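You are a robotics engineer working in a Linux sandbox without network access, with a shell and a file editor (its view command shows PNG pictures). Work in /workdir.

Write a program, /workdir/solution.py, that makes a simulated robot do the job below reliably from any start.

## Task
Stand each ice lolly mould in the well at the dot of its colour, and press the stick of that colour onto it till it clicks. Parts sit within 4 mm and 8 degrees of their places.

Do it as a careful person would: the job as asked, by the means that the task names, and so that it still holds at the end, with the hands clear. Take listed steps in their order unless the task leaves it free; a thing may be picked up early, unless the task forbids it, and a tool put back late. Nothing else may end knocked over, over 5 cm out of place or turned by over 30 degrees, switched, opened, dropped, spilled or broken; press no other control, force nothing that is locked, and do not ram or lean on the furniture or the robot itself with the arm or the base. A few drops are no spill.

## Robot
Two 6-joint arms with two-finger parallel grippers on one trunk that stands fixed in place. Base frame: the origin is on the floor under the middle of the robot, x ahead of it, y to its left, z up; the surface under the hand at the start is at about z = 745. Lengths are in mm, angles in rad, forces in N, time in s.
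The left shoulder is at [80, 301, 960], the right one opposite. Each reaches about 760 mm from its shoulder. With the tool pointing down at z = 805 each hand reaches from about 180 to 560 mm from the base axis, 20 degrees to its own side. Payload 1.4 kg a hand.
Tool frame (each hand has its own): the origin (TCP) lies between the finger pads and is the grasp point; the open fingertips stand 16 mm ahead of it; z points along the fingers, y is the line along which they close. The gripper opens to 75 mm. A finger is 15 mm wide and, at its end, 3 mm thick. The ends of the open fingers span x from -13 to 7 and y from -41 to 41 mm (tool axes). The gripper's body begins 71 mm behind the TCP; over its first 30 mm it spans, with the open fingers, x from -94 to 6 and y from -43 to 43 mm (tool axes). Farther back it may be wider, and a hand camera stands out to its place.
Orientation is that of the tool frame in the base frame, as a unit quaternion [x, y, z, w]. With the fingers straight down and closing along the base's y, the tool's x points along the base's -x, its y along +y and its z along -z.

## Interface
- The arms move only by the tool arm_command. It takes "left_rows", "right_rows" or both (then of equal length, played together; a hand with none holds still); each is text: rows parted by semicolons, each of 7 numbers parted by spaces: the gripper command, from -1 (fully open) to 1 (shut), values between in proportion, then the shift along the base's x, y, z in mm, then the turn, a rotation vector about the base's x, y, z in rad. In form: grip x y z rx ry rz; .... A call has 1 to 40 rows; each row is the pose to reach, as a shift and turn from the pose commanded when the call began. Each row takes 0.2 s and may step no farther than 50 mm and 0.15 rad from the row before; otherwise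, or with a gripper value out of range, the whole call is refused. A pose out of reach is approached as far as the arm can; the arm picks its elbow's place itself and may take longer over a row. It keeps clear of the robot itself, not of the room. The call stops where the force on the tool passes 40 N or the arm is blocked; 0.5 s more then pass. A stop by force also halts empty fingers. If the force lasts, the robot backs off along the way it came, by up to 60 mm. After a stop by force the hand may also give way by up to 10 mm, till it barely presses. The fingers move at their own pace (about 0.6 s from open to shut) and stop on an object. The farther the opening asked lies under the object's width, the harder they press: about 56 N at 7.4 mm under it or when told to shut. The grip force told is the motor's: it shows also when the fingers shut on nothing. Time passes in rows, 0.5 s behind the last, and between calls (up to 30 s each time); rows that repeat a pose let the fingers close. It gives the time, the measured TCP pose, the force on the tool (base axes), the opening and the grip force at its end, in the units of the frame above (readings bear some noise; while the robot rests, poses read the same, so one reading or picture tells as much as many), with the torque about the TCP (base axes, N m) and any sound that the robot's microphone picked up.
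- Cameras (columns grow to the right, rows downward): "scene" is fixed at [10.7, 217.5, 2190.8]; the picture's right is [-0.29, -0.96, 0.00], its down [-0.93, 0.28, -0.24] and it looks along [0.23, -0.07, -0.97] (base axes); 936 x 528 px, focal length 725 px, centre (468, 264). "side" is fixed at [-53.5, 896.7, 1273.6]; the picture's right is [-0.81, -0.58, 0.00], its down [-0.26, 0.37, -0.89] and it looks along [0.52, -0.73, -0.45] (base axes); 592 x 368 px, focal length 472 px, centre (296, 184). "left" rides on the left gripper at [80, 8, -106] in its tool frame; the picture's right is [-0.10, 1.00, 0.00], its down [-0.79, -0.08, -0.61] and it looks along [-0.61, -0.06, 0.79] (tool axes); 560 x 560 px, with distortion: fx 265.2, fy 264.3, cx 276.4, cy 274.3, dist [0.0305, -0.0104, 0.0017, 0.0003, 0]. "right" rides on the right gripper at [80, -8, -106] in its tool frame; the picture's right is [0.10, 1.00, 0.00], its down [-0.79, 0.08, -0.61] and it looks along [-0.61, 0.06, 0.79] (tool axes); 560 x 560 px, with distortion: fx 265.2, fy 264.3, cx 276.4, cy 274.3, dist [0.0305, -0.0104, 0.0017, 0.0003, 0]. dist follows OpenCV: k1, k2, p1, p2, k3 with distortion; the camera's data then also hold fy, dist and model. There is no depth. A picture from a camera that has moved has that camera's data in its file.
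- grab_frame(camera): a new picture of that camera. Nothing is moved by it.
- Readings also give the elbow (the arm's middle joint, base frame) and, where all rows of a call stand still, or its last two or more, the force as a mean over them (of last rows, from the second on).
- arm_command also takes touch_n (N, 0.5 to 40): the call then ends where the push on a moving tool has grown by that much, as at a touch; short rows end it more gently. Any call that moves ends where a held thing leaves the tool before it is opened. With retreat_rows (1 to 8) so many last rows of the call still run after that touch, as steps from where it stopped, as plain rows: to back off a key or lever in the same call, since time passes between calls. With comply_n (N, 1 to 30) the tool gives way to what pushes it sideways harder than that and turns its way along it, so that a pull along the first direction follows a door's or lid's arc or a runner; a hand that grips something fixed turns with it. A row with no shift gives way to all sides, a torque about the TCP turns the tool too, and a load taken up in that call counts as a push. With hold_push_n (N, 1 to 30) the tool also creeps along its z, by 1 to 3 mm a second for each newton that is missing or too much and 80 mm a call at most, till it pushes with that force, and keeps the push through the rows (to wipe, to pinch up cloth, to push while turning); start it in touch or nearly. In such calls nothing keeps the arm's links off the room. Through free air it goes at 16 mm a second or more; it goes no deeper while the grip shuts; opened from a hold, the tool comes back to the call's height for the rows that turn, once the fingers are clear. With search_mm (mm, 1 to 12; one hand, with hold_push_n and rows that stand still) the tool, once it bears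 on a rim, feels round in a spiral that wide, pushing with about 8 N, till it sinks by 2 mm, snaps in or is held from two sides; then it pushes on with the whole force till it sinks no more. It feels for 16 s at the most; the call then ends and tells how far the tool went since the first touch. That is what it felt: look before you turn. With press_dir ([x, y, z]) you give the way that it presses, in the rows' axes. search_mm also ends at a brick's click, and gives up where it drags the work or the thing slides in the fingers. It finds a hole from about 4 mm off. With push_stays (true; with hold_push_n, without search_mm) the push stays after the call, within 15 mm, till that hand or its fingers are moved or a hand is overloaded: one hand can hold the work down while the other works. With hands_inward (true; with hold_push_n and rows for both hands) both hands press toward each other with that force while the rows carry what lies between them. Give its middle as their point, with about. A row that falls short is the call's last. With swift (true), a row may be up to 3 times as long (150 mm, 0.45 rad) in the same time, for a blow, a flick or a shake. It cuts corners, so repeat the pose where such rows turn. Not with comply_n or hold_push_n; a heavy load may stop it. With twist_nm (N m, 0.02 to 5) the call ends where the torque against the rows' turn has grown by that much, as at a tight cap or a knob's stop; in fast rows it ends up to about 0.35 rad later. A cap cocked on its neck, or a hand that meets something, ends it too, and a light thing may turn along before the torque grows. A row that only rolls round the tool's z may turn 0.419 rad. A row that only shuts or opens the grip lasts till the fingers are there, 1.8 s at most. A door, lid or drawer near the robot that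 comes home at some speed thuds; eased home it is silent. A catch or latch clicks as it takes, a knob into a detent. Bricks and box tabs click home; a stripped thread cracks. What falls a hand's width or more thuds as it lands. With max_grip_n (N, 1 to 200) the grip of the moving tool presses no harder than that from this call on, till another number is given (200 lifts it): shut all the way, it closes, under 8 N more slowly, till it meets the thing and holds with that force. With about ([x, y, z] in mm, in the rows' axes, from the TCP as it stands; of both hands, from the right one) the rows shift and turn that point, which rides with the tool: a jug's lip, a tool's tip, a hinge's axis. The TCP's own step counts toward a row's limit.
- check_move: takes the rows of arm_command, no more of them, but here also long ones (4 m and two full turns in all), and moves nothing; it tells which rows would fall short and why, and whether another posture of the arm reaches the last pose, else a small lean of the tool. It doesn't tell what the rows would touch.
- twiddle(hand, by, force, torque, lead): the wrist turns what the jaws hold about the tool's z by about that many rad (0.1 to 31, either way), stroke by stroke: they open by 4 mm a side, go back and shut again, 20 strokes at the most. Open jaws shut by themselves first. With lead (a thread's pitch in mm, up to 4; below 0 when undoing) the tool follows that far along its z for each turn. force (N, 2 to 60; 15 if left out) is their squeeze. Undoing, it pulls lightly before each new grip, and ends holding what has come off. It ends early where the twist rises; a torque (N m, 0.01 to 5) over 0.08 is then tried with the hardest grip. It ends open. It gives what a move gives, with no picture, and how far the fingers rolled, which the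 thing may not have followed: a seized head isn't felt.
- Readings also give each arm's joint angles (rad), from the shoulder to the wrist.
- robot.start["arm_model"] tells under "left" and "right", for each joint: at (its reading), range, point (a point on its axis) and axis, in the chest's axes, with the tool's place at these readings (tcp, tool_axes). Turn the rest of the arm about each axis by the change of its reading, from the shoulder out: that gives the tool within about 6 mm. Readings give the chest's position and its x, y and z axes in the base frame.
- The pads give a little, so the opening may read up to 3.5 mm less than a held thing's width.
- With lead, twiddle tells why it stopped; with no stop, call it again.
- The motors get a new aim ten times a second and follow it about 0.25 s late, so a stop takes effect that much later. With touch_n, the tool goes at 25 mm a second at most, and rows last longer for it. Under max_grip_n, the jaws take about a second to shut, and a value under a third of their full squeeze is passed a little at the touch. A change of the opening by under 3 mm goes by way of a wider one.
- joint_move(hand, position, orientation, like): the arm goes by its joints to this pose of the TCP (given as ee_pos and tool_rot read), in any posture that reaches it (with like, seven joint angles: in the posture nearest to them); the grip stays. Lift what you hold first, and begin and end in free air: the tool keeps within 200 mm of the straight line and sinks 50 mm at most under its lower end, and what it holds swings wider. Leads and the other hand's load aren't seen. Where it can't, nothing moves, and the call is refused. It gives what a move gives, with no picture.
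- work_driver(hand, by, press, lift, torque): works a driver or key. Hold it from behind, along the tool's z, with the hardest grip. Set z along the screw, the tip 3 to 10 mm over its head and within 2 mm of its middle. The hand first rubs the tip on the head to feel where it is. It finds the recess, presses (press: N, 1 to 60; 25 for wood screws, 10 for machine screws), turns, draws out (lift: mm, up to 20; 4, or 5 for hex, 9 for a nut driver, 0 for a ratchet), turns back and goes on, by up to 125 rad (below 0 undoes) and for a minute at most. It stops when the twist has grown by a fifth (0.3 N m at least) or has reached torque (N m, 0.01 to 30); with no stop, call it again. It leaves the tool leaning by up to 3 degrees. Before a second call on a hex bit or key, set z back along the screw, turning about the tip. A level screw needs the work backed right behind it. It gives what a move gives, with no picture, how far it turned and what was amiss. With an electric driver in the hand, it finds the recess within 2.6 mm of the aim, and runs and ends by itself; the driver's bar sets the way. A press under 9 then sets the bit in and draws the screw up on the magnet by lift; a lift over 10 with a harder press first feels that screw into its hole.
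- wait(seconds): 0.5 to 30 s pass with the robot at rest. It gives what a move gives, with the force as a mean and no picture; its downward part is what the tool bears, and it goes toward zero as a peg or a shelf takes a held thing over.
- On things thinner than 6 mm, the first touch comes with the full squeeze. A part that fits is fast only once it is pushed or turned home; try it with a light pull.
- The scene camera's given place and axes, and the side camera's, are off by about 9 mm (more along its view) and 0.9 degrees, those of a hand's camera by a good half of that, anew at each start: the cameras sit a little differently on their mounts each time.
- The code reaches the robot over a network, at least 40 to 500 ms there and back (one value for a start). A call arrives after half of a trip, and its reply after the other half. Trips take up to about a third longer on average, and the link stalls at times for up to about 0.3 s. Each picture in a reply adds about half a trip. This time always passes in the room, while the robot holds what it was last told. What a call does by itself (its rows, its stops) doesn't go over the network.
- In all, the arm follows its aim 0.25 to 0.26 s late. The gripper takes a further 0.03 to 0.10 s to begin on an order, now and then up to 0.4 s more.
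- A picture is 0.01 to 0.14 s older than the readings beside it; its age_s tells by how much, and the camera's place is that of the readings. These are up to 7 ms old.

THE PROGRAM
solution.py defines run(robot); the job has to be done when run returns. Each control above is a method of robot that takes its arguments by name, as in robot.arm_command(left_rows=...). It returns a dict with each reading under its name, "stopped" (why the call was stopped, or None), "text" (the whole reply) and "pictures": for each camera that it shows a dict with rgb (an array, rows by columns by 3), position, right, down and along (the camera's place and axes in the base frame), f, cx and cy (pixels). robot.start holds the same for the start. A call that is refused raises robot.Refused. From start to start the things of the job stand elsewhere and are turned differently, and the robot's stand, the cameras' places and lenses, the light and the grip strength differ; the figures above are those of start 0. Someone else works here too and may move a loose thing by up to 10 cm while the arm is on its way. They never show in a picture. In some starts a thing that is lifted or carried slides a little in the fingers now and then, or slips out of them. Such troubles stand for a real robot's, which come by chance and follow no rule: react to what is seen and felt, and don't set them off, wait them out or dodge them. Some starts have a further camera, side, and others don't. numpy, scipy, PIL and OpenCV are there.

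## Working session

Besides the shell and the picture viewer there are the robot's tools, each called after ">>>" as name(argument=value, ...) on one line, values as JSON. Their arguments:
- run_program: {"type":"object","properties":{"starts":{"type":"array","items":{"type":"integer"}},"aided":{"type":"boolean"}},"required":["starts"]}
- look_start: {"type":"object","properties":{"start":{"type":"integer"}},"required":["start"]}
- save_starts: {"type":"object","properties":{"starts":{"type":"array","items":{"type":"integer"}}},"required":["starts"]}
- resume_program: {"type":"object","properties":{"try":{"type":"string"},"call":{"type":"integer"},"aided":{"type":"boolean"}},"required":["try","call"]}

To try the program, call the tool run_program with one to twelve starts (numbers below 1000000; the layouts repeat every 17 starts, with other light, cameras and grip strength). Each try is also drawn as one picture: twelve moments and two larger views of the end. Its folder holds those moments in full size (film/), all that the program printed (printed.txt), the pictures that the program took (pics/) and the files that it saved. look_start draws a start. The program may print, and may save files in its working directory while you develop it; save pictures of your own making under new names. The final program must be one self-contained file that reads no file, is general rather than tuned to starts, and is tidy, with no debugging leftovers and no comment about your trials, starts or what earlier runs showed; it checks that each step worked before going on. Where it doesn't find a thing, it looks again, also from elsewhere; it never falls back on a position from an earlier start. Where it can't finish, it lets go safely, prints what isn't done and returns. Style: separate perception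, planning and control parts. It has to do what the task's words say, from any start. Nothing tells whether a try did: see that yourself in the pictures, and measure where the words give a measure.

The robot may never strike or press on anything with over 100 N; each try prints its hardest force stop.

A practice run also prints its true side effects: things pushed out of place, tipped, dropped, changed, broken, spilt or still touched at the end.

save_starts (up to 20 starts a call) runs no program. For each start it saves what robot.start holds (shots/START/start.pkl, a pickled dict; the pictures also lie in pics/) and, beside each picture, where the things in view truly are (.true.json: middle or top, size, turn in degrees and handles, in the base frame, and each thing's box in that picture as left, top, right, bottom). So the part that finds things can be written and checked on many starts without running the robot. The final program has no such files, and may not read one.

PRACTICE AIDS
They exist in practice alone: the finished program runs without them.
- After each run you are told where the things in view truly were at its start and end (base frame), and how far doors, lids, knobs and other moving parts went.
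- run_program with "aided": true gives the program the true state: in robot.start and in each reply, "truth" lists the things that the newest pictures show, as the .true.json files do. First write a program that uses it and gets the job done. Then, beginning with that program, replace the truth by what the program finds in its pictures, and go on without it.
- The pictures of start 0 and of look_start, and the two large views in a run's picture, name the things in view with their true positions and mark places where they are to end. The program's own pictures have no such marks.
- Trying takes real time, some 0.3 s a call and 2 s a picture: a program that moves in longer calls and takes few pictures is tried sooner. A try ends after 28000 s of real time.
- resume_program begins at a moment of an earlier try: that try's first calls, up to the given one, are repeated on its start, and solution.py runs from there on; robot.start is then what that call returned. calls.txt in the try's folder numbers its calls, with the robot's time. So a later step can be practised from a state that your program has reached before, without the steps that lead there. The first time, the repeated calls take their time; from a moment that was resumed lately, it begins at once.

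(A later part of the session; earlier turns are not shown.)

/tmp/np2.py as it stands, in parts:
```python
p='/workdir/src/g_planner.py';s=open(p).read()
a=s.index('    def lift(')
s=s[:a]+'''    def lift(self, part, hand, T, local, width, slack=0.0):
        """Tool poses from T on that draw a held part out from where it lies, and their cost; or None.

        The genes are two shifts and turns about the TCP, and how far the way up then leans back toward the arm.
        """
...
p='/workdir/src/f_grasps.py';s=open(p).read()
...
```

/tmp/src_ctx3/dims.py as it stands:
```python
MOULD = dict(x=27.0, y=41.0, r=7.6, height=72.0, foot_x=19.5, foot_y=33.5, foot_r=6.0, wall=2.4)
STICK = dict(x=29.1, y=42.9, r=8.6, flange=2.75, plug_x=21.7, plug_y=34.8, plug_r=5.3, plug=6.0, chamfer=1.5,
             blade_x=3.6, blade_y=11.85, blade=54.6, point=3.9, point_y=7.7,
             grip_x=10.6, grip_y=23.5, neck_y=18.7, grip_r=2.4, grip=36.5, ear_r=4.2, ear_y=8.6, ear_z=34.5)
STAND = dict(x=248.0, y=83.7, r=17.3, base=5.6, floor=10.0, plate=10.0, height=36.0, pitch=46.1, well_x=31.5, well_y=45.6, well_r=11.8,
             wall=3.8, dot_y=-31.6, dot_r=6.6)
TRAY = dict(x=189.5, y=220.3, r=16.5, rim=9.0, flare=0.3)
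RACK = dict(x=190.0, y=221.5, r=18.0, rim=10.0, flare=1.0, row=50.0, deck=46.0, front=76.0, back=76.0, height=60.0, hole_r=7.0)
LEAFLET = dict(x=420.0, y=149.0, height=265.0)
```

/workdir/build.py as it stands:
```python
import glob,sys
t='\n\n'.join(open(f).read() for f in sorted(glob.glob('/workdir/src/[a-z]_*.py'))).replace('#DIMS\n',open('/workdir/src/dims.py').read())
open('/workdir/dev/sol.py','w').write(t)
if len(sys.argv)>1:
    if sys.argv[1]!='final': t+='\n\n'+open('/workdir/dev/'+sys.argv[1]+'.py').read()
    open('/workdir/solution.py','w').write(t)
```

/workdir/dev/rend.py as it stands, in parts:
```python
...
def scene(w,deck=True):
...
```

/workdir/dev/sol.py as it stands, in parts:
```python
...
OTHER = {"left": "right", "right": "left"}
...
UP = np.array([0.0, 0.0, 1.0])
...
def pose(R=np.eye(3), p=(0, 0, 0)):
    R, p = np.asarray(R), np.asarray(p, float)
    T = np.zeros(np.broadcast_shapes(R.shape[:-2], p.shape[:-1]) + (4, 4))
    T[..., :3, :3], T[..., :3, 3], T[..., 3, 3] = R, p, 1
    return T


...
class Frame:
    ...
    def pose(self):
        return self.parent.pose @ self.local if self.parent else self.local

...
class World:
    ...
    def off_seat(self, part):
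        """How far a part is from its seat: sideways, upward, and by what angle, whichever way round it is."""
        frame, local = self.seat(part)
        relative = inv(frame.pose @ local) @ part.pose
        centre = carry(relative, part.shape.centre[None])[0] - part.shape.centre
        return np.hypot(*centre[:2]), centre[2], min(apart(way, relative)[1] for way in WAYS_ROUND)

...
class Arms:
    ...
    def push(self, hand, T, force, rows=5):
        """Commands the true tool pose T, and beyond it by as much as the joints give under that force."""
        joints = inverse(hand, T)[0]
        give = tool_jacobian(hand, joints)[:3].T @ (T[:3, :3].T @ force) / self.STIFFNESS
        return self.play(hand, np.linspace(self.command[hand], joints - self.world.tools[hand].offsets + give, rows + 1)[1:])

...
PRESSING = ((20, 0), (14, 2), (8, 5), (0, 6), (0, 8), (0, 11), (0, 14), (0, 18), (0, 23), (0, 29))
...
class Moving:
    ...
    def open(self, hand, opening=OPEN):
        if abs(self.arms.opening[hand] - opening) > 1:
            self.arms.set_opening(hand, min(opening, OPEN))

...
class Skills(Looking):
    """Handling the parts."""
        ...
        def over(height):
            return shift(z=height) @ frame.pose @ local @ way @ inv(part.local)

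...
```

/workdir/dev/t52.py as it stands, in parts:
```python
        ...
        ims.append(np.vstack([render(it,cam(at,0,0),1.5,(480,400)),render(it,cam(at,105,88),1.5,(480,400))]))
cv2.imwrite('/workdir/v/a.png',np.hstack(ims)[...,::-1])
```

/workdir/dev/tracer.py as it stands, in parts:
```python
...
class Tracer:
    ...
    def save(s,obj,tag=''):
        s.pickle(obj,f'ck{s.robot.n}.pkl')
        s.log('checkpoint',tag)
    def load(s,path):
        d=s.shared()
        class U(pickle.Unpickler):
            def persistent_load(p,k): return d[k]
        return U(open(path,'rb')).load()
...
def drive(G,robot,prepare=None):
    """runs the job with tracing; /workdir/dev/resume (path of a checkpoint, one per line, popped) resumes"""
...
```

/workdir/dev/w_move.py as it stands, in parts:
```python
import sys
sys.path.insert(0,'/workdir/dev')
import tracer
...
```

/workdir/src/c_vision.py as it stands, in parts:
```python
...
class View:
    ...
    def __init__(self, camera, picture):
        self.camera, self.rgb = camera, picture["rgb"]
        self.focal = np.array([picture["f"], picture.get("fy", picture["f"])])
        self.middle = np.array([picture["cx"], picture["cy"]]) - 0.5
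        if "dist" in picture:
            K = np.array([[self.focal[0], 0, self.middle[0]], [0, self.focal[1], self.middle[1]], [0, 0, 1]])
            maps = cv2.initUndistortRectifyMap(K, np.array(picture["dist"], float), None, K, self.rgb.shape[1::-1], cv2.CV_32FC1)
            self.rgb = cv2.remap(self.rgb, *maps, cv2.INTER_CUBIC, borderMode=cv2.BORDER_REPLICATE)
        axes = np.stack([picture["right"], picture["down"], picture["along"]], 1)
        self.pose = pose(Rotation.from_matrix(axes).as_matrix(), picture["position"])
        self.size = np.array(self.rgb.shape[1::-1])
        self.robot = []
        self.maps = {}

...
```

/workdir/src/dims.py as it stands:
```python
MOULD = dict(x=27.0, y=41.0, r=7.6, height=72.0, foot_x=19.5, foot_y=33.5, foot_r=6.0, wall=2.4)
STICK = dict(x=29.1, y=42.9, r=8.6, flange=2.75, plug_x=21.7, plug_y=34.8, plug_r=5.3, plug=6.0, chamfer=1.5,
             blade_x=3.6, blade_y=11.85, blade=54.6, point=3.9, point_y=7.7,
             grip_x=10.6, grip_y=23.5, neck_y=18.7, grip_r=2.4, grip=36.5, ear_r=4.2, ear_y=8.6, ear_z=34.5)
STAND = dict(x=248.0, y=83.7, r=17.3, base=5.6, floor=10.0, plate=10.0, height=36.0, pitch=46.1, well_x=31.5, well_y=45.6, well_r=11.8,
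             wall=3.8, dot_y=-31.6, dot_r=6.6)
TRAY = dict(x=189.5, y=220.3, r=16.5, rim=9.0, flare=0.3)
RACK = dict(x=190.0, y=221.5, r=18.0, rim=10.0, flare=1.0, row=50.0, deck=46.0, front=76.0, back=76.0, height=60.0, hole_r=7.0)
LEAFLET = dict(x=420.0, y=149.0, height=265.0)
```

>>> run_program(starts=[17,9,10,5,13,16], aided=true)

```text
start 17: the program ran to its end; ended at 1267 s after 516 calls; force stops 0; side effects: none; picture: runs/026_start17/film.png
truly, at the start (base frame, mm): white lolly stand middle [525.0, 227.0, 763.0], turned -82.0 degrees; red lolly mould middle [561.0, 514.0, 785.0], turned -86.0 degrees; orange lolly mould middle [354.0, 552.0, 781.0], turned -132.0 degrees; yellow lolly mould middle [561.0, 456.0, 785.0], turned -88.0 degrees; green lolly mould middle [379.0, 318.0, 781.0], turned -61.0 degrees; blue lolly mould middle [337.0, 403.0, 781.0], turned 46.0 degrees; red lolly stick middle [436.0, 26.0, 766.0], turned -74.0 degrees; orange lolly stick middle [568.0, -48.0, 802.0], turned -90.0 degrees; yellow lolly stick middle [429.0, -72.0, 773.0], turned 84.0 degrees; green lolly stick middle [336.0, -22.0, 762.0], turned 79.0 degrees; blue lolly stick middle [568.0, 2.0, 802.0], turned -90.0 degrees; teal tray middle [511.0, 485.0, 751.0], turned -90.0 degrees
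truly, at the end (base frame, mm): white lolly stand middle [525.0, 227.0, 763.0], turned -82.0 degrees; red lolly mould middle [512.0, 317.0, 791.0], turned -81.0 degrees; orange lolly mould middle [519.0, 272.0, 791.0], turned -82.0 degrees; yellow lolly mould middle [525.0, 226.0, 791.0], turned -81.0 degrees; green lolly mould middle [532.0, 181.0, 791.0], turned -82.0 degrees; blue lolly mould middle [538.0, 135.0, 791.0], turned 98.0 degrees; red lolly stick middle [513.0, 317.0, 819.0], turned -80.0 degrees; orange lolly stick middle [519.0, 272.0, 819.0], turned -82.0 degrees; yellow lolly stick middle [526.0, 227.0, 819.0], turned 99.0 degrees; green lolly stick middle [532.0, 181.0, 818.0], turned -82.0 degrees; blue lolly stick middle [538.0, 135.0, 818.0], turned -81.0 degrees; teal tray middle [511.0, 485.0, 751.0], turned -90.0 degrees
Trouble: the red mould isn't seen where it was
Trouble: the stand isn't seen where it was expected
Trouble: the blue mould isn't seen where it was
Trouble: the rack isn't seen where it was
Trouble: the yellow mould isn't seen where it was expected
Trouble: the rack isn't seen where it was
All five moulds stand in their wells, with their sticks clicked on.

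start 9: the program ran to its end; ended at 1427 s after 549 calls; force stops 0; side effects: none; picture: runs/026_start9/film.png
truly, at the start (base frame, mm): white lolly stand middle [501.0, 185.0, 763.0], turned -95.0 degrees; red lolly mould middle [731.0, 484.0, 781.0], turned 175.0 degrees; orange lolly mould middle [432.0, 510.0, 785.0], turned -1.0 degrees; yellow lolly mould middle [534.0, 405.0, 785.0], turned 125.0 degrees; green lolly mould middle [444.0, 382.0, 785.0], turned 91.0 degrees; blue lolly mould middle [412.0, 437.0, 785.0], turned -87.0 degrees; red lolly stick middle [461.0, -75.0, 802.0], turned -90.0 degrees; orange lolly stick middle [601.0, -178.0, 762.0], turned 63.0 degrees; yellow lolly stick middle [239.0, -67.0, 762.0], turned 151.0 degrees; green lolly stick middle [497.0, 9.0, 772.0], turned 117.0 degrees; blue lolly stick middle [604.0, -89.0, 766.0], turned 1.0 degrees; teal tray middle [462.0, 441.0, 751.0], turned -84.0 degrees; grey tray middle [511.0, -75.0, 775.0], turned -90.0 degrees
truly, at the end (base frame, mm): white lolly stand middle [501.0, 185.0, 763.0], turned -95.0 degrees; red lolly mould middle [510.0, 276.0, 791.0], turned 88.0 degrees; orange lolly mould middle [506.0, 230.0, 791.0], turned -94.0 degrees; yellow lolly mould middle [502.0, 185.0, 791.0], turned 86.0 degrees; green lolly mould middle [497.0, 139.0, 791.0], turned 85.0 degrees; blue lolly mould middle [494.0, 93.0, 791.0], turned -95.0 degrees; red lolly stick middle [510.0, 276.0, 818.0], turned -92.0 degrees; orange lolly stick middle [506.0, 230.0, 819.0], turned -94.0 degrees; yellow lolly stick middle [502.0, 184.0, 819.0], turned -95.0 degrees; green lolly stick middle [497.0, 139.0, 818.0], turned 85.0 degrees; blue lolly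 stick middle [494.0, 93.0, 818.0], turned 85.0 degrees; teal tray middle [462.0, 441.0, 751.0], turned -84.0 degrees
Trouble: the red mould isn't seen where it was
Trouble: the stand isn't seen where it was expected
Trouble: the blue mould isn't seen where it was
Trouble: the rack isn't seen where it was
Trouble: the yellow mould isn't seen where it was expected
Trouble: the rack isn't seen where it was
All five moulds stand in their wells, with their sticks clicked on.

start 10: the program ran to its end; ended at 1537 s after 557 calls; force stops 0; side effects: none; picture: runs/026_start10/film.png
truly, at the start (base frame, mm): white lolly stand middle [516.0, 130.0, 763.0], turned -90.0 degrees; red lolly mould middle [568.0, 434.0, 785.0], turned -86.0 degrees; orange lolly mould middle [507.0, 579.0, 781.0], turned -91.0 degrees; yellow lolly mould middle [610.0, 382.0, 785.0], turned -104.0 degrees; green lolly mould middle [505.0, 321.0, 785.0], turned -143.0 degrees; blue lolly mould middle [370.0, 478.0, 781.0], turned -13.0 degrees; red lolly stick middle [430.0, -131.0, 766.0], turned -136.0 degrees; orange lolly stick middle [561.0, -150.0, 802.0], turned -90.0 degrees; yellow lolly stick middle [324.0, -287.0, 762.0], turned -115.0 degrees; green lolly stick middle [371.0, -48.0, 762.0], turned -74.0 degrees; blue lolly stick middle [559.0, -42.0, 802.0], turned 127.0 degrees; teal tray middle [521.0, 373.0, 751.0], turned -89.0 degrees; grey tray middle [511.0, -125.0, 775.0], turned -90.0 degrees
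truly, at the end (base frame, mm): white lolly stand middle [516.0, 130.0, 763.0], turned -90.0 degrees; red lolly mould middle [516.0, 222.0, 791.0], turned -88.0 degrees; orange lolly mould middle [516.0, 176.0, 791.0], turned -89.0 degrees; yellow lolly mould middle [517.0, 130.0, 791.0], turned -89.0 degrees; green lolly mould middle [516.0, 84.0, 791.0], turned -91.0 degrees; blue lolly mould middle [516.0, 38.0, 791.0], turned -90.0 degrees; red lolly stick middle [516.0, 222.0, 819.0], turned 92.0 degrees; orange lolly stick middle [515.0, 176.0, 819.0], turned -90.0 degrees; yellow lolly stick middle [517.0, 130.0, 819.0], turned 91.0 degrees; green lolly stick middle [516.0, 84.0, 818.0], turned 89.0 degrees; blue lolly stick middle [517.0, 38.0, 818.0], turned 91.0 degrees; teal tray middle [521.0, 373.0, 751.0], turned -89.0 degrees
Trouble: the red mould isn't seen where it was
Trouble: the stand isn't seen where it was expected
Trouble: the blue mould isn't seen where it was
Trouble: the rack isn't seen where it was
Trouble: the green mould isn't seen where it was expected
Trouble: the rack isn't seen where it was
Trouble: the orange stick isn't seen where it was
All five moulds stand in their wells, with their sticks clicked on.

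start 5: the program ran to its end; ended at 1301 s after 544 calls; force stops 0; side effects: none; picture: runs/026_start5/film.png
truly, at the start (base frame, mm): white lolly stand middle [516.0, 180.0, 763.0], turned -90.0 degrees; red lolly mould middle [586.0, 479.0, 785.0], turned 175.0 degrees; orange lolly mould middle [417.0, 521.0, 785.0], turned 99.0 degrees; yellow lolly mould middle [559.0, 406.0, 785.0], turned 76.0 degrees; green lolly mould middle [375.0, 360.0, 781.0], turned -170.0 degrees; blue lolly mould middle [476.0, 393.0, 785.0], turned -132.0 degrees; red lolly stick middle [461.0, -75.0, 802.0], turned -90.0 degrees; orange lolly stick middle [526.0, -352.0, 762.0], turned -91.0 degrees; yellow lolly stick middle [490.0, -142.0, 802.0], turned -176.0 degrees; green lolly stick middle [493.0, -6.0, 766.0], turned 94.0 degrees; blue lolly stick middle [610.0, -26.0, 766.0], turned 180.0 degrees; teal tray middle [493.0, 446.0, 751.0], turned -86.0 degrees
truly, at the end (base frame, mm): white lolly stand middle [516.0, 180.0, 763.0], turned -90.0 degrees; red lolly mould middle [517.0, 272.0, 791.0], turned 90.0 degrees; orange lolly mould middle [517.0, 226.0, 791.0], turned 90.0 degrees; yellow lolly mould middle [517.0, 180.0, 791.0], turned 93.0 degrees; green lolly mould middle [517.0, 134.0, 791.0], turned 92.0 degrees; blue lolly mould middle [517.0, 88.0, 791.0], turned -90.0 degrees; red lolly stick middle [517.0, 272.0, 819.0], turned -90.0 degrees; orange lolly stick middle [517.0, 226.0, 819.0], turned 91.0 degrees; yellow lolly stick middle [517.0, 180.0, 818.0], turned -86.0 degrees; green lolly stick middle [517.0, 134.0, 818.0], turned 92.0 degrees; blue lolly stick middle [517.0, 88.0, 818.0], turned -90.0 degrees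; teal tray middle [493.0, 446.0, 751.0], turned -86.0 degrees
Trouble: the red mould isn't seen where it was
Trouble: the stand isn't seen where it was expected
Trouble: the tray isn't seen where it was
Trouble: the rack isn't seen where it was
Trouble: the yellow mould isn't seen where it was expected
Trouble: the rack isn't seen where it was
All five moulds stand in their wells, with their sticks clicked on.

start 13: the program ran to its end; ended at 1720 s after 580 calls; force stops 0; side effects: none; picture: runs/026_start13/film.png
truly, at the start (base frame, mm): white lolly stand middle [486.0, 138.0, 763.0], turned -152.0 degrees; red lolly mould middle [489.0, 392.0, 785.0], turned -112.0 degrees; orange lolly mould middle [463.0, 501.0, 785.0], turned -53.0 degrees; yellow lolly mould middle [588.0, 298.0, 781.0], turned -64.0 degrees; green lolly mould middle [471.0, 282.0, 781.0], turned -102.0 degrees; blue lolly mould middle [452.0, 448.0, 785.0], turned -96.0 degrees; red lolly stick middle [461.0, -75.0, 802.0], turned -90.0 degrees; orange lolly stick middle [561.0, -100.0, 802.0], turned -90.0 degrees; yellow lolly stick middle [409.0, -86.0, 766.0], turned -166.0 degrees; green lolly stick middle [426.0, -18.0, 766.0], turned 107.0 degrees; blue lolly stick middle [518.0, -39.0, 766.0], turned -14.0 degrees; teal tray middle [502.0, 445.0, 751.0], turned -93.0 degrees; grey tray middle [511.0, -75.0, 775.0], turned -90.0 degrees
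truly, at the end (base frame, mm): white lolly stand middle [486.0, 138.0, 763.0], turned -152.0 degrees; red lolly mould middle [566.0, 182.0, 791.0], turned -152.0 degrees; orange lolly mould middle [527.0, 160.0, 791.0], turned -152.0 degrees; yellow lolly mould middle [486.0, 138.0, 791.0], turned -150.0 degrees; green lolly mould middle [445.0, 116.0, 791.0], turned -150.0 degrees; blue lolly mould middle [405.0, 94.0, 791.0], turned -151.0 degrees; red lolly stick middle [567.0, 181.0, 819.0], turned -151.0 degrees; orange lolly stick middle [527.0, 160.0, 819.0], turned -152.0 degrees; yellow lolly stick middle [487.0, 137.0, 819.0], turned 30.0 degrees; green lolly stick middle [446.0, 116.0, 818.0], turned 31.0 degrees; blue lolly stick middle [406.0, 94.0, 818.0], turned 30.0 degrees; teal tray middle [502.0, 445.0, 751.0], turned -93.0 degrees
Trouble: the red mould isn't seen where it was
Trouble: the stand isn't seen where it was expected
Trouble: the red mould isn't seen where it was
Trouble: the rack isn't seen where it was
Trouble: the rack isn't seen where it was
Trouble: the blue stick has caught on the rack
All five moulds stand in their wells, with their sticks clicked on.

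start 16: the program ran to its end; ended at 1854 s after 691 calls; force stops 0; side effects: none; picture: runs/026_start16/film.png
truly, at the start (base frame, mm): white lolly stand middle [518.0, 236.0, 763.0], turned -90.0 degrees; red lolly mould middle [561.0, 514.0, 785.0], turned -86.0 degrees; orange lolly mould middle [514.0, 652.0, 781.0], turned 141.0 degrees; yellow lolly mould middle [544.0, 452.0, 785.0], turned 113.0 degrees; green lolly mould middle [373.0, 291.0, 781.0], turned -71.0 degrees; blue lolly mould middle [339.0, 491.0, 781.0], turned 13.0 degrees; red lolly stick middle [435.0, -36.0, 764.0], turned -46.0 degrees; orange lolly stick middle [592.0, -77.0, 764.0], turned 133.0 degrees; yellow lolly stick middle [421.0, -116.0, 767.0], turned -92.0 degrees; green lolly stick middle [503.0, 169.0, 800.0], turned 158.0 degrees; blue lolly stick middle [604.0, 31.0, 764.0], turned -154.0 degrees; teal tray middle [511.0, 485.0, 751.0], turned -90.0 degrees
truly, at the end (base frame, mm): white lolly stand middle [518.0, 236.0, 763.0], turned -90.0 degrees; red lolly mould middle [519.0, 329.0, 791.0], turned -90.0 degrees; orange lolly mould middle [519.0, 282.0, 791.0], turned 90.0 degrees; yellow lolly mould middle [519.0, 236.0, 791.0], turned 91.0 degrees; green lolly mould middle [518.0, 191.0, 791.0], turned -90.0 degrees; blue lolly mould middle [518.0, 144.0, 791.0], turned -88.0 degrees; red lolly stick middle [519.0, 329.0, 818.0], turned 90.0 degrees; orange lolly stick middle [519.0, 282.0, 818.0], turned 90.0 degrees; yellow lolly stick middle [519.0, 236.0, 819.0], turned 92.0 degrees; green lolly stick middle [519.0, 191.0, 818.0], turned -90.0 degrees; blue lolly stick middle [518.0, 144.0, 819.0], turned 93.0 degrees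; teal tray middle [511.0, 485.0, 751.0], turned -90.0 degrees
Trouble: the red mould isn't seen where it was
Trouble: the stand isn't seen where it was expected
Trouble: the green stick slipped out of the fingers
Trouble: the yellow mould isn't seen where it was
Trouble: the rack isn't seen where it was
Trouble: the rack isn't seen where it was expected
All five moulds stand in their wells, with their sticks clicked on.
```

```bash
cd /workdir; python3 build.py final; python3 dev/unused.py; grep -n -i -E "truth|open\(|pickle|import |print|start [0-9]|trial|debug|TODO" solution.py | head -40; wc solution.py; cp solution.py dev/final_027.py
```

```text
never read: ['__str__']
MOULD []
STICK []
STAND []
TRAY []
RACK []
LEAFLET []
long lines 0 149
6:import itertools
7:from collections import Counter, namedtuple
8:from contextlib import contextmanager, suppress
9:from functools import cached_property, lru_cache
11:import cv2
12:import numpy as np
13:from scipy.linalg import block_diag
14:from scipy.sparse.csgraph import shortest_path
15:from scipy.spatial import ConvexHull
16:from scipy.spatial.transform import Rotation
476:        return footprint(self, self.robot) > 0
704:def footprint(view, bodies):
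1306:                unknown = view.masked | (footprint(view, [b for b in bodies if b[0].radius < 70]) > 0)
1330:            excluded = cv2.dilate(footprint(view, known), np.ones((7, 7), np.uint8)) | view.masked
2233:    def open(self, hand, opening=OPEN):
2241:        self.open(hand, opening)
2289:            self.open(hand)
2313:        self.open(vantage[0])
2383:        self.open(hand, grasp["opening"])
2732:            print(f"Trouble: {trouble}")
2745:        print("Not done: " + ", ".join(undone) if undone else "All five moulds stand in their wells, with their sticks clicked on.")
  2749  16850 143436 solution.py
```

>>> run_program(starts=[41,42,43,44,45,46,47])

```text
start 41: the program ran to its end; ended at 1062 s after 494 calls; force stops 0; side effects: none; picture: runs/027_start41/film.png
truly, at the start (base frame, mm): white lolly stand middle [484.0, 257.0, 763.0], turned -35.0 degrees; red lolly mould middle [562.0, 581.0, 785.0], turned -126.0 degrees; orange lolly mould middle [487.0, 586.0, 785.0], turned -166.0 degrees; yellow lolly mould middle [561.0, 506.0, 785.0], turned -88.0 degrees; green lolly mould middle [461.0, 478.0, 785.0], turned -81.0 degrees; blue lolly mould middle [360.0, 608.0, 781.0], turned -164.0 degrees; red lolly stick middle [372.0, 86.0, 762.0], turned -85.0 degrees; orange lolly stick middle [718.0, -156.0, 762.0], turned -70.0 degrees; yellow lolly stick middle [508.0, -99.0, 758.0], turned -105.0 degrees; green lolly stick middle [426.0, 83.0, 764.0], turned -86.0 degrees; blue lolly stick middle [601.0, 105.0, 769.0], turned 107.0 degrees; teal tray middle [511.0, 535.0, 751.0], turned -90.0 degrees
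truly, at the end (base frame, mm): white lolly stand middle [484.0, 257.0, 763.0], turned -35.0 degrees; red lolly mould middle [409.0, 309.0, 791.0], turned -34.0 degrees; orange lolly mould middle [447.0, 284.0, 791.0], turned 147.0 degrees; yellow lolly mould middle [484.0, 257.0, 791.0], turned -33.0 degrees; green lolly mould middle [522.0, 231.0, 791.0], turned -34.0 degrees; blue lolly mould middle [560.0, 205.0, 791.0], turned -34.0 degrees; red lolly stick middle [409.0, 310.0, 818.0], turned 147.0 degrees; orange lolly stick middle [447.0, 284.0, 818.0], turned -33.0 degrees; yellow lolly stick middle [484.0, 257.0, 819.0], turned -33.0 degrees; green lolly stick middle [522.0, 231.0, 818.0], turned 146.0 degrees; blue lolly stick middle [559.0, 204.0, 819.0], turned -35.0 degrees; teal tray middle [511.0, 535.0, 751.0], turned -90.0 degrees
All five moulds stand in their wells, with their sticks clicked on.

start 42: the program ran to its end; ended at 892 s after 458 calls; force stops 0; side effects: none; picture: runs/027_start42/film.png
truly, at the start (base frame, mm): white lolly stand middle [558.0, 174.0, 763.0], turned -93.0 degrees; red lolly mould middle [649.0, 409.0, 785.0], turned -84.0 degrees; orange lolly mould middle [511.0, 493.0, 785.0], turned -97.0 degrees; yellow lolly mould middle [574.0, 372.0, 785.0], turned 134.0 degrees; green lolly mould middle [471.0, 288.0, 781.0], turned 3.0 degrees; blue lolly mould middle [472.0, 414.0, 785.0], turned 55.0 degrees; red lolly stick middle [363.0, -162.0, 762.0], turned 160.0 degrees; orange lolly stick middle [645.0, -153.0, 764.0], turned -148.0 degrees; yellow lolly stick middle [403.0, -281.0, 762.0], turned 31.0 degrees; green lolly stick middle [467.0, -15.0, 768.0], turned 155.0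 degrees; blue lolly stick middle [638.0, -60.0, 766.0], turned -42.0 degrees; teal tray middle [561.0, 435.0, 751.0], turned -90.0 degrees
truly, at the end (base frame, mm): white lolly stand middle [558.0, 174.0, 763.0], turned -93.0 degrees; red lolly mould middle [564.0, 266.0, 791.0], turned -93.0 degrees; orange lolly mould middle [561.0, 220.0, 791.0], turned -92.0 degrees; yellow lolly mould middle [559.0, 174.0, 791.0], turned 87.0 degrees; green lolly mould middle [556.0, 128.0, 791.0], turned 88.0 degrees; blue lolly mould middle [554.0, 82.0, 791.0], turned 88.0 degrees; red lolly stick middle [564.0, 266.0, 818.0], turned 87.0 degrees; orange lolly stick middle [562.0, 220.0, 818.0], turned 89.0 degrees; yellow lolly stick middle [559.0, 174.0, 819.0], turned -93.0 degrees; green lolly stick middle [556.0, 128.0, 818.0], turned -93.0 degrees; blue lolly stick middle [554.0, 82.0, 819.0], turned -92.0 degrees
All five moulds stand in their wells, with their sticks clicked on.

start 43: the program ran to its end; ended at 969 s after 465 calls; force stops 0; side effects: none; picture: runs/027_start43/film.png
truly, at the start (base frame, mm): white lolly stand middle [501.0, 184.0, 763.0], turned -95.0 degrees; red lolly mould middle [732.0, 484.0, 781.0], turned 175.0 degrees; orange lolly mould middle [432.0, 510.0, 785.0], turned -1.0 degrees; yellow lolly mould middle [534.0, 405.0, 785.0], turned 125.0 degrees; green lolly mould middle [445.0, 382.0, 785.0], turned 91.0 degrees; blue lolly mould middle [412.0, 436.0, 785.0], turned -87.0 degrees; red lolly stick middle [461.0, -75.0, 802.0], turned -90.0 degrees; orange lolly stick middle [601.0, -179.0, 762.0], turned 63.0 degrees; yellow lolly stick middle [239.0, -67.0, 762.0], turned 151.0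 degrees; green lolly stick middle [497.0, 9.0, 772.0], turned 117.0 degrees; blue lolly stick middle [604.0, -89.0, 766.0], turned 0.0 degrees; teal tray middle [462.0, 441.0, 751.0], turned -84.0 degrees; grey tray middle [511.0, -75.0, 775.0], turned -90.0 degrees
truly, at the end (base frame, mm): white lolly stand middle [501.0, 184.0, 763.0], turned -95.0 degrees; red lolly mould middle [510.0, 275.0, 791.0], turned 86.0 degrees; orange lolly mould middle [505.0, 230.0, 791.0], turned -94.0 degrees; yellow lolly mould middle [502.0, 184.0, 791.0], turned 86.0 degrees; green lolly mould middle [498.0, 138.0, 791.0], turned 86.0 degrees; blue lolly mould middle [494.0, 92.0, 791.0], turned -94.0 degrees; red lolly stick middle [510.0, 275.0, 818.0], turned -94.0 degrees; orange lolly stick middle [505.0, 230.0, 819.0], turned -94.0 degrees; yellow lolly stick middle [502.0, 184.0, 819.0], turned 86.0 degrees; green lolly stick middle [498.0, 138.0, 819.0], turned -94.0 degrees; blue lolly stick middle [495.0, 92.0, 818.0], turned 85.0 degrees; teal tray middle [462.0, 441.0, 751.0], turned -84.0 degrees
Trouble: the fingers don't get round the green stick
All five moulds stand in their wells, with their sticks clicked on.

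start 44: the program ran to its end; ended at 768 s after 423 calls; force stops 0; side effects: none; picture: runs/027_start44/film.png
truly, at the start (base frame, mm): white lolly stand middle [516.0, 130.0, 763.0], turned -90.0 degrees; red lolly mould middle [568.0, 433.0, 785.0], turned -86.0 degrees; orange lolly mould middle [507.0, 579.0, 781.0], turned -91.0 degrees; yellow lolly mould middle [610.0, 382.0, 785.0], turned -104.0 degrees; green lolly mould middle [505.0, 320.0, 785.0], turned -143.0 degrees; blue lolly mould middle [370.0, 478.0, 781.0], turned -13.0 degrees; red lolly stick middle [430.0, -132.0, 766.0], turned -136.0 degrees; orange lolly stick middle [561.0, -150.0, 802.0], turned -90.0 degrees; yellow lolly stick middle [324.0, -287.0, 762.0], turned -115.0 degrees; green lolly stick middle [371.0, -48.0, 762.0], turned -74.0 degrees; blue lolly stick middle [559.0, -42.0, 802.0], turned 126.0 degrees; teal tray middle [521.0, 373.0, 751.0], turned -89.0 degrees; grey tray middle [511.0, -125.0, 775.0], turned -90.0 degrees
truly, at the end (base frame, mm): white lolly stand middle [516.0, 130.0, 763.0], turned -90.0 degrees; red lolly mould middle [516.0, 222.0, 791.0], turned -88.0 degrees; orange lolly mould middle [516.0, 176.0, 791.0], turned -88.0 degrees; yellow lolly mould middle [516.0, 130.0, 791.0], turned -88.0 degrees; green lolly mould middle [517.0, 84.0, 791.0], turned -89.0 degrees; blue lolly mould middle [516.0, 38.0, 791.0], turned -90.0 degrees; red lolly stick middle [517.0, 222.0, 819.0], turned 92.0 degrees; orange lolly stick middle [515.0, 176.0, 819.0], turned -89.0 degrees; yellow lolly stick middle [516.0, 130.0, 819.0], turned 92.0 degrees; green lolly stick middle [517.0, 84.0, 818.0], turned 92.0 degrees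; blue lolly stick middle [516.0, 38.0, 819.0], turned 92.0 degrees; teal tray middle [521.0, 373.0, 751.0], turned -89.0 degrees
All five moulds stand in their wells, with their sticks clicked on.

start 45: the program ran to its end; ended at 905 s after 426 calls; force stops 0; side effects: none; picture: runs/027_start45/film.png
truly, at the start (base frame, mm): white lolly stand middle [505.0, 238.0, 763.0], turned -91.0 degrees; red lolly mould middle [586.0, 505.0, 785.0], turned -89.0 degrees; orange lolly mould middle [359.0, 599.0, 781.0], turned 30.0 degrees; yellow lolly mould middle [568.0, 428.0, 785.0], turned -87.0 degrees; green lolly mould middle [353.0, 463.0, 781.0], turned -46.0 degrees; blue lolly mould middle [423.0, 524.0, 785.0], turned -92.0 degrees; red lolly stick middle [500.0, -40.0, 766.0], turned -70.0 degrees; orange lolly stick middle [562.0, -114.0, 803.0], turned -152.0 degrees; yellow lolly stick middle [317.0, 37.0, 762.0], turned -117.0 degrees; green lolly stick middle [262.0, 137.0, 762.0], turned 145.0 degrees; blue lolly stick middle [529.0, 59.0, 769.0], turned -90.0 degrees; teal tray middle [511.0, 485.0, 751.0], turned -90.0 degrees; grey tray middle [511.0, -25.0, 775.0], turned -90.0 degrees
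truly, at the end (base frame, mm): white lolly stand middle [505.0, 238.0, 763.0], turned -91.0 degrees; red lolly mould middle [507.0, 330.0, 791.0], turned -91.0 degrees; orange lolly mould middle [505.0, 284.0, 791.0], turned -89.0 degrees; yellow lolly mould middle [506.0, 238.0, 791.0], turned -92.0 degrees; green lolly mould middle [505.0, 192.0, 791.0], turned -91.0 degrees; blue lolly mould middle [504.0, 146.0, 791.0], turned -90.0 degrees; red lolly stick middle [508.0, 330.0, 818.0], turned 89.0 degrees; orange lolly stick middle [505.0, 284.0, 820.0], turned -89.0 degrees; yellow lolly stick middle [506.0, 238.0, 819.0], turned -92.0 degrees; green lolly stick middle [505.0, 192.0, 818.0], turned -91.0 degrees; blue lolly stick middle [504.0, 146.0, 819.0], turned -90.0 degrees; teal tray middle [511.0, 485.0, 751.0], turned -90.0 degrees
All five moulds stand in their wells, with their sticks clicked on.

start 46: the program ran to its end; ended at 865 s after 397 calls; force stops 0; side effects: none; picture: runs/027_start46/film.png
truly, at the start (base frame, mm): white lolly stand middle [520.0, 175.0, 763.0], turned -90.0 degrees; red lolly mould middle [709.0, 517.0, 781.0], turned -17.0 degrees; orange lolly mould middle [436.0, 503.0, 785.0], turned -16.0 degrees; yellow lolly mould middle [545.0, 396.0, 785.0], turned -22.0 degrees; green lolly mould middle [476.0, 391.0, 785.0], turned 27.0 degrees; blue lolly mould middle [432.0, 439.0, 785.0], turned -78.0 degrees; red lolly stick middle [484.0, -17.0, 770.0], turned 111.0 degrees; orange lolly stick middle [560.0, -121.0, 802.0], turned -88.0 degrees; yellow lolly stick middle [496.0, -110.0, 766.0], turned 121.0 degrees; green lolly stick middle [361.0, 233.0, 763.0], turned 165.0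 degrees; blue lolly stick middle [558.0, -71.0, 802.0], turned -88.0 degrees; teal tray middle [481.0, 452.0, 751.0], turned -75.0 degrees; grey tray middle [509.0, -98.0, 775.0], turned -88.0 degrees
truly, at the end (base frame, mm): white lolly stand middle [520.0, 175.0, 763.0], turned -90.0 degrees; red lolly mould middle [520.0, 267.0, 791.0], turned -90.0 degrees; orange lolly mould middle [520.0, 222.0, 791.0], turned -90.0 degrees; yellow lolly mould middle [520.0, 175.0, 791.0], turned -89.0 degrees; green lolly mould middle [521.0, 129.0, 791.0], turned 89.0 degrees; blue lolly mould middle [520.0, 84.0, 791.0], turned -90.0 degrees; red lolly stick middle [520.0, 267.0, 819.0], turned 88.0 degrees; orange lolly stick middle [520.0, 222.0, 818.0], turned -90.0 degrees; yellow lolly stick middle [520.0, 175.0, 819.0], turned 91.0 degrees; green lolly stick middle [521.0, 129.0, 818.0], turned -92.0 degrees; blue lolly stick middle [520.0, 84.0, 818.0], turned -90.0 degrees; teal tray middle [481.0, 452.0, 751.0], turned -75.0 degrees
Trouble: the fingers don't get round the yellow stick
All five moulds stand in their wells, with their sticks clicked on.

start 47: the program ran to its end; ended at 996 s after 465 calls; force stops 0; side effects: none; picture: runs/027_start47/film.png
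truly, at the start (base frame, mm): white lolly stand middle [486.0, 138.0, 763.0], turned -152.0 degrees; red lolly mould middle [489.0, 392.0, 785.0], turned -112.0 degrees; orange lolly mould middle [463.0, 501.0, 785.0], turned -53.0 degrees; yellow lolly mould middle [588.0, 298.0, 781.0], turned -64.0 degrees; green lolly mould middle [471.0, 282.0, 781.0], turned -102.0 degrees; blue lolly mould middle [452.0, 448.0, 785.0], turned -96.0 degrees; red lolly stick middle [461.0, -75.0, 802.0], turned -90.0 degrees; orange lolly stick middle [561.0, -100.0, 802.0], turned -90.0 degrees; yellow lolly stick middle [409.0, -86.0, 766.0], turned -166.0 degrees; green lolly stick middle [426.0, -18.0, 766.0], turned 107.0 degrees; blue lolly stick middle [518.0, -39.0, 766.0], turned -14.0 degrees; teal tray middle [502.0, 445.0, 751.0], turned -93.0 degrees; grey tray middle [511.0, -75.0, 775.0], turned -90.0 degrees; ice lolly leaflet middle [739.0, 181.0, 878.0], turned -90.0 degrees
truly, at the end (base frame, mm): white lolly stand middle [486.0, 138.0, 763.0], turned -152.0 degrees; red lolly mould middle [567.0, 181.0, 791.0], turned -152.0 degrees; orange lolly mould middle [527.0, 159.0, 791.0], turned -151.0 degrees; yellow lolly mould middle [487.0, 138.0, 791.0], turned -152.0 degrees; green lolly mould middle [446.0, 116.0, 791.0], turned -149.0 degrees; blue lolly mould middle [405.0, 94.0, 791.0], turned -150.0 degrees; red lolly stick middle [568.0, 181.0, 819.0], turned -152.0 degrees; orange lolly stick middle [527.0, 159.0, 818.0], turned -151.0 degrees; yellow lolly stick middle [487.0, 137.0, 819.0], turned 29.0 degrees; green lolly stick middle [446.0, 116.0, 819.0], turned -149.0 degrees; blue lolly stick middle [405.0, 94.0, 818.0], turned -150.0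 degrees; teal tray middle [502.0, 445.0, 751.0], turned -93.0 degrees
Trouble: the blue mould slipped out of the fingers
All five moulds stand in their wells, with their sticks clicked on.
```

```bash
cd /workdir; ls runs/027_start41 runs/027_start41/pics | head -30; ls runs/027_start41/pics | tail -5; cat dev/mont.py; cat > dev/ends.py <<'E'
"""ends.py PREFIX: first/last scene frames and last near look of each run"""
import sys,glob,json
sys.path.insert(0,'/workdir/dev')
import numpy as np,cv2
from PIL import Image
from mont import mont
ims=[]
for d in sorted(sum((glob.glob(f'/workdir/runs/{p}*') for p in sys.argv[1:]),[])):
    f=sorted(glob.glob(d+'/film/*.png'));a,b=(np.array(Image.open(x).convert('RGB')) for x in (f[0],f[-1]))
    j=json.load(open(sorted(glob.glob(d+'/pics/*scene.json'))[0]));j=j.get('camera',j) if isinstance(j.get('camera'),dict) else j
    R=np.array([j['right'],j['down'],j['along']]);s=a.shape[1]/(2*j['cx'])
    X,Y=np.meshgrid(np.linspace(800,220,290),np.linspace(700,-400,550),indexing='ij')
    P=(np.stack([X,Y,X*0+760],-1)-j['position'])@R.T;px=((P[...,:2]/P[...,2:]*j['f']+(j['cx'],j['cy']))*s).astype(np.float32)
    w=[cv2.remap(i,px[...,0],px[...,1],cv2.INTER_CUBIC) for i in (a,b)]
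    for i in w:
        for x in range(0,550,50): i[::4,x]=0
        for y in range(0,290,50): i[y,::4]=0
    last=sorted(glob.glob(d+'/pics/*left.png')+glob.glob(d+'/pics/*right.png'),key=lambda p:int(p.split('/')[-1].split('_')[0]))[-1]
    n=cv2.resize(np.array(Image.open(last).convert('RGB'))[100:460,100:460],(290,290),interpolation=cv2.INTER_AREA)
    im=np.ascontiguousarray(np.hstack(w+[n]));cv2.putText(im,d.split('/')[-1],(3,15),0,.5,(255,0,255),2);ims.append(im)
Image.fromarray(np.vstack(ims)).save('/workdir/v/a.png')
E
rm -f v/a.png; python3 dev/ends.py 027_start41 027_start42 027_start43 027_start44
```

```text
runs/027_start41:
calls.txt
film
film.png
pics
printed.txt
solution.py

runs/027_start41/pics:
000_left.json
000_left.png
000_right.json
000_right.png
000_scene.json
000_scene.png
000_side.json
000_side.png
004_scene.json
004_scene.png
005_side.json
005_side.png
008_left.json
008_left.png
010_left.json
010_left.png
013_left.json
013_left.png
015_left.json
015_left.png
019_right.json
536_scene.png
537_side.json
537_side.png
540_left.json
540_left.png
import sys
from PIL import Image,ImageDraw
def mont(ims,out,cols=3,scale=1,labels=None):
    ims=[(Image.open(i) if isinstance(i,str) else Image.fromarray(i)).convert('RGB') for i in ims]
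    ims=[i.resize((int(i.width*scale),int(i.height*scale)),Image.LANCZOS) for i in ims]
    w=max(i.width for i in ims);h=max(i.height for i in ims)
    W=Image.new('RGB',(w*min(cols,len(ims)),h*((len(ims)+cols-1)//cols)))
    for k,i in enumerate(ims):
        if labels: ImageDraw.Draw(i).text((3,3),str(labels[k]),fill=(255,0,255))
        W.paste(i,((k%cols)*w,(k//cols)*h))
    W.save(out)
```

View /workdir/v/a.png

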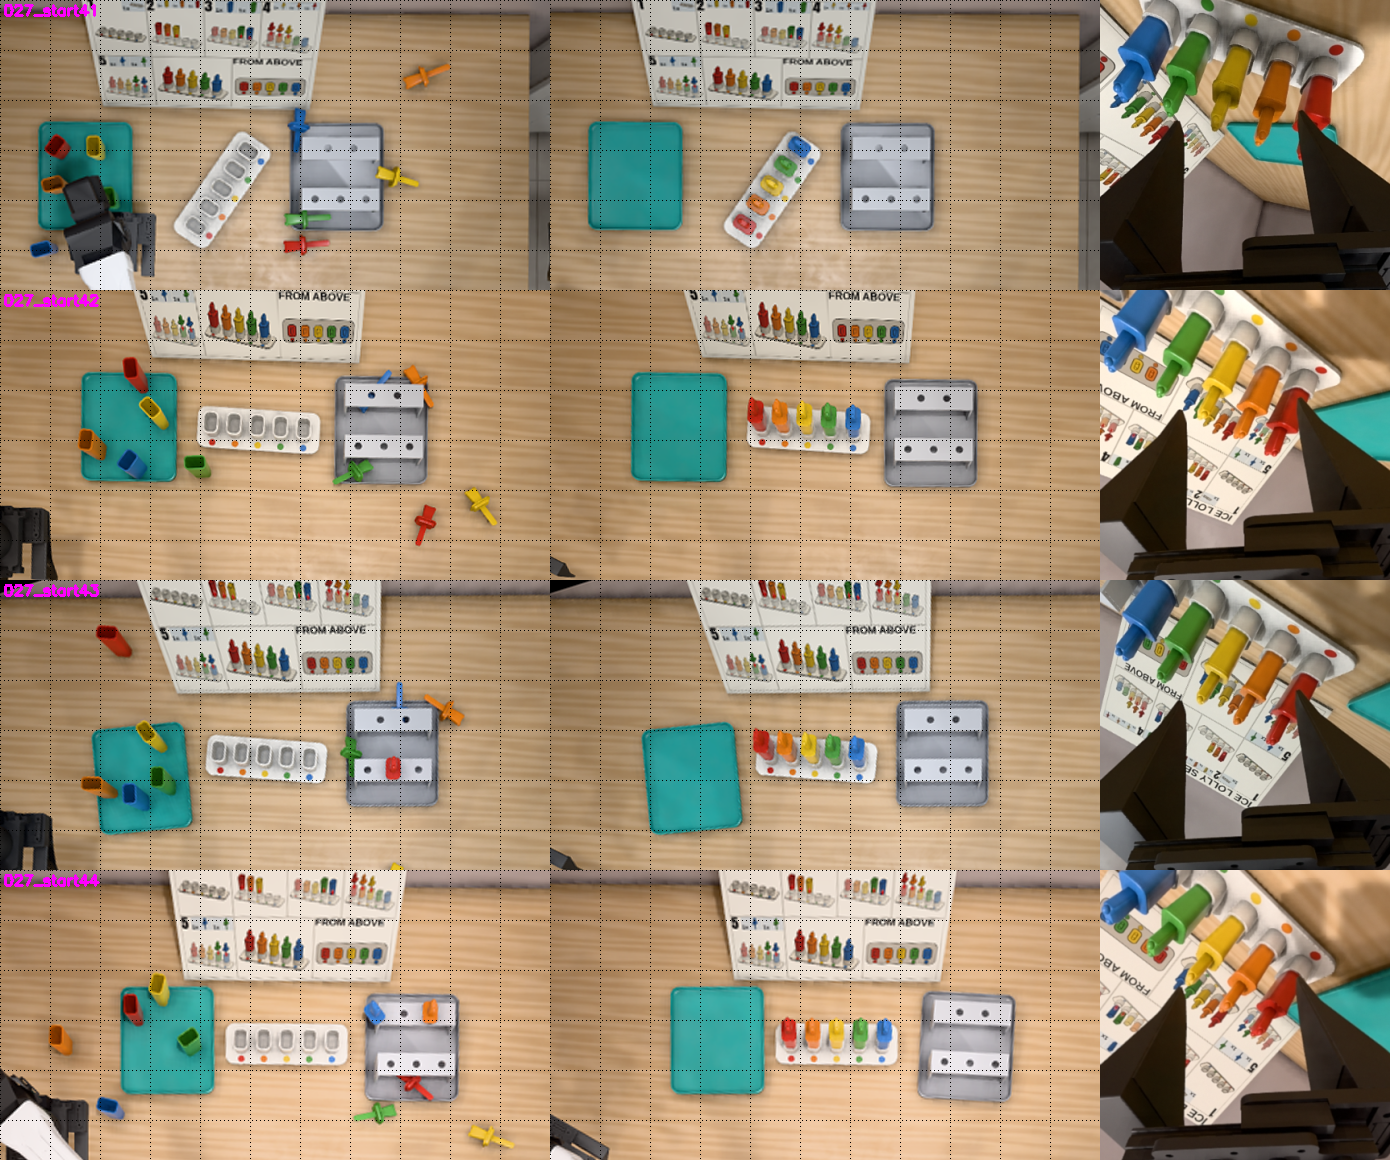

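```bash
cd /workdir; rm -f v/a.png; python3 dev/ends.py 027_start45 027_start46 027_start47; for s in 41 42 43 44 45 46 47; do echo $s snaps: $(grep -c -i snap runs/027_start$s/calls.txt); done; head -5 runs/027_start47/calls.txt; grep -n -i -E "thud|stopped|left the" runs/027_start4*/calls.txt | head
```

```text
41 snaps: 0
42 snaps: 0
43 snaps: 0
44 snaps: 0
45 snaps: 0
46 snaps: 0
47 snaps: 0
1 3.6 s arm_command
2 7.1 s arm_command
3 7.2 s grab_frame
4 9.6 s grab_frame
5 13.3 s arm_command
```

View /workdir/v/a.png

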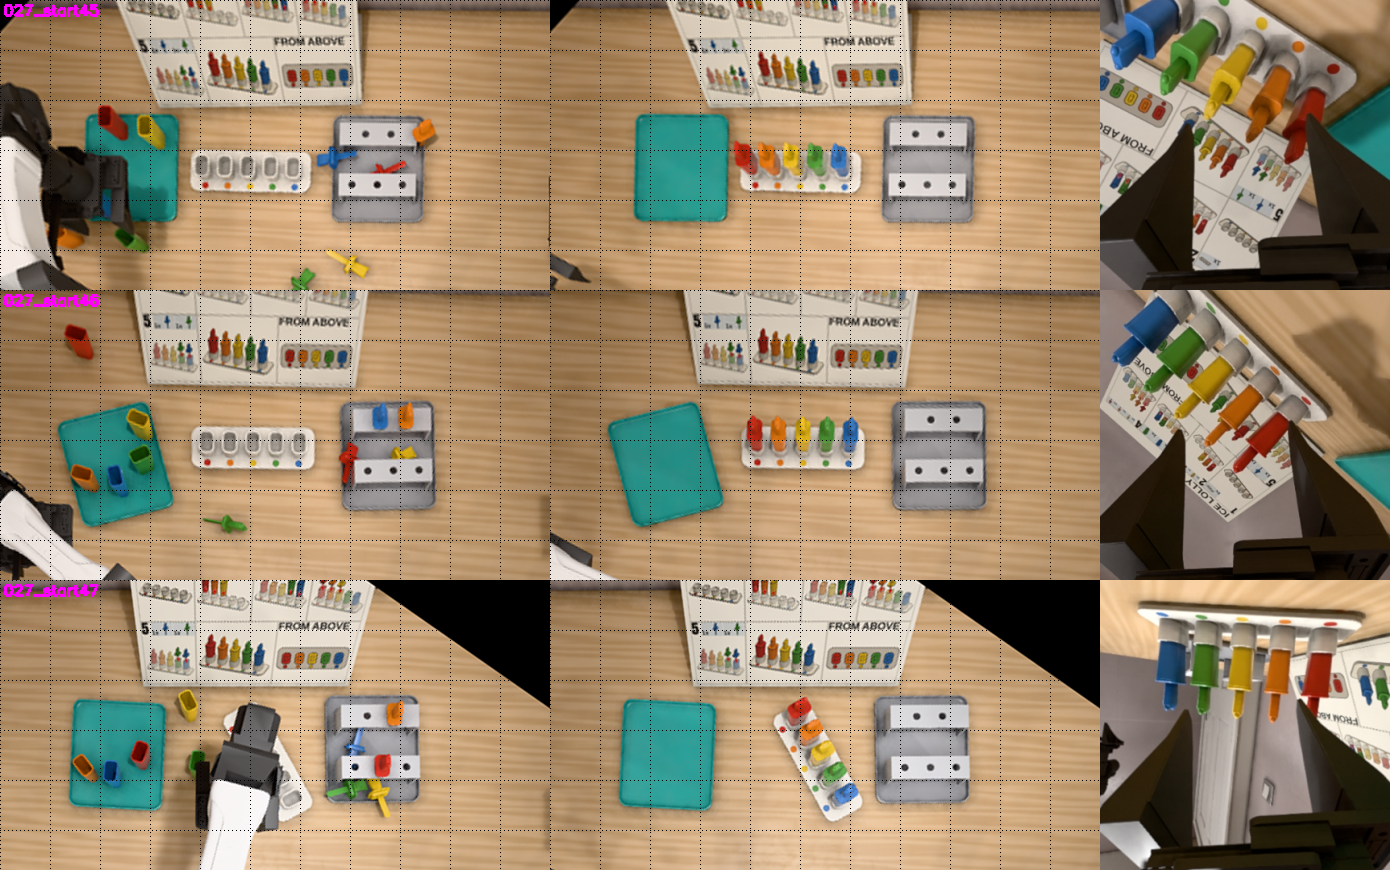

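```bash
cd /workdir; cat > dev/w_press.py <<'E'
import sys
sys.path.insert(0,'/workdir/dev')
import tracer
def run(robot):
    def press_on(self, stick, hand, over, measure):
        world, tool = self.world, self.world.tools[hand]
        aim=np.zeros(3)
        for height, force in PRESSING+((0,35),):
            if height < world.off_seat(stick)[1] or force > 4:
                self.arms.push(hand, pose(p=aim) @ over(height), -force * UP)
                heard=self.arms.reply.get('heard');txt=[l for l in self.arms.reply['text'].split('\n') if 'snap' in l or 'heard' in l]
                aim += 0.5 * (over(height) - tool.pose)[:3, 3] * (1, 1, 0)
                r=self.arms.robot.grab_frame(camera=OTHER[hand])
                print(force,heard,txt,[(t['name'],t['centre'],t['tilt']) for t in r['truth'] if stick.colour in t['name']],flush=True)
        open('stop','w').close()
    Skills.press_on=press_on
    tracer.drive(globals(),robot)
E
python3 build.py w_press; echo 025_start4:407 > dev/resume; sed -n 400,410p runs/025_start4/calls.txt; cat dev/logged.py | head -40
```

```text
400 809.3 s arm_command
401 809.4 s grab_frame
402 811.8 s arm_command
403 811.9 s grab_frame
404 814.2 s arm_command
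405 815.4 s arm_command
406 816.7 s arm_command
407 817.7 s arm_command
408 822.7 s arm_command
409 826.5 s arm_command
410 826.6 s grab_frame
import pickle,time,cv2,numpy as np
def pack(r):
    r=dict(r)
    if r.get('pictures'): r['pictures']={k:{**p,'rgb':cv2.imencode('.png',p['rgb'],[16,1])[1]} for k,p in r['pictures'].items()}
    return r
def unpack(r):
    r=dict(r)
    if r.get('pictures'): r['pictures']={k:{**p,'rgb':cv2.imdecode(p['rgb'],1)} for k,p in r['pictures'].items()}
    return r
class Logged:
    def __init__(s,robot):
        s.r=robot;s.start=robot.start;s.Refused=robot.Refused;s.f=open('log.pkl','wb');s.n=0;s.truth={t['name']:t for t in robot.start.get('truth') or []};s.last=None;pickle.dump(('start',{},pack(s.start)),s.f)
    def __getattr__(s,name):
        def call(**k):
            r=getattr(s.r,name)(**k);s.n+=1;pickle.dump((name,k,pack(r)),s.f);s.f.flush();s.truth.update({t['name']:t for t in r.get('truth') or []});s.last=r;return r
        return call
def records(d):
    import glob
    f=open(glob.glob(f'/workdir/runs/{d}*/log.pkl')[0],'rb')
    while True:
        try: yield pickle.load(f)
        except EOFError: return
class End(Exception): pass
class Replay:
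    class Refused(Exception): pass
    def __init__(s,d): s.it=records(d);s.start=unpack(next(s.it)[2]);s.n=0
    def __getattr__(s,name):
        def call(**k):
            try: n,k0,r=next(s.it)
            except StopIteration: raise End('end of log')
            s.n+=1
            if n!=name: raise End(f'diverged at {s.n}: {n} vs {name}')
            return unpack(r)
        return call
```

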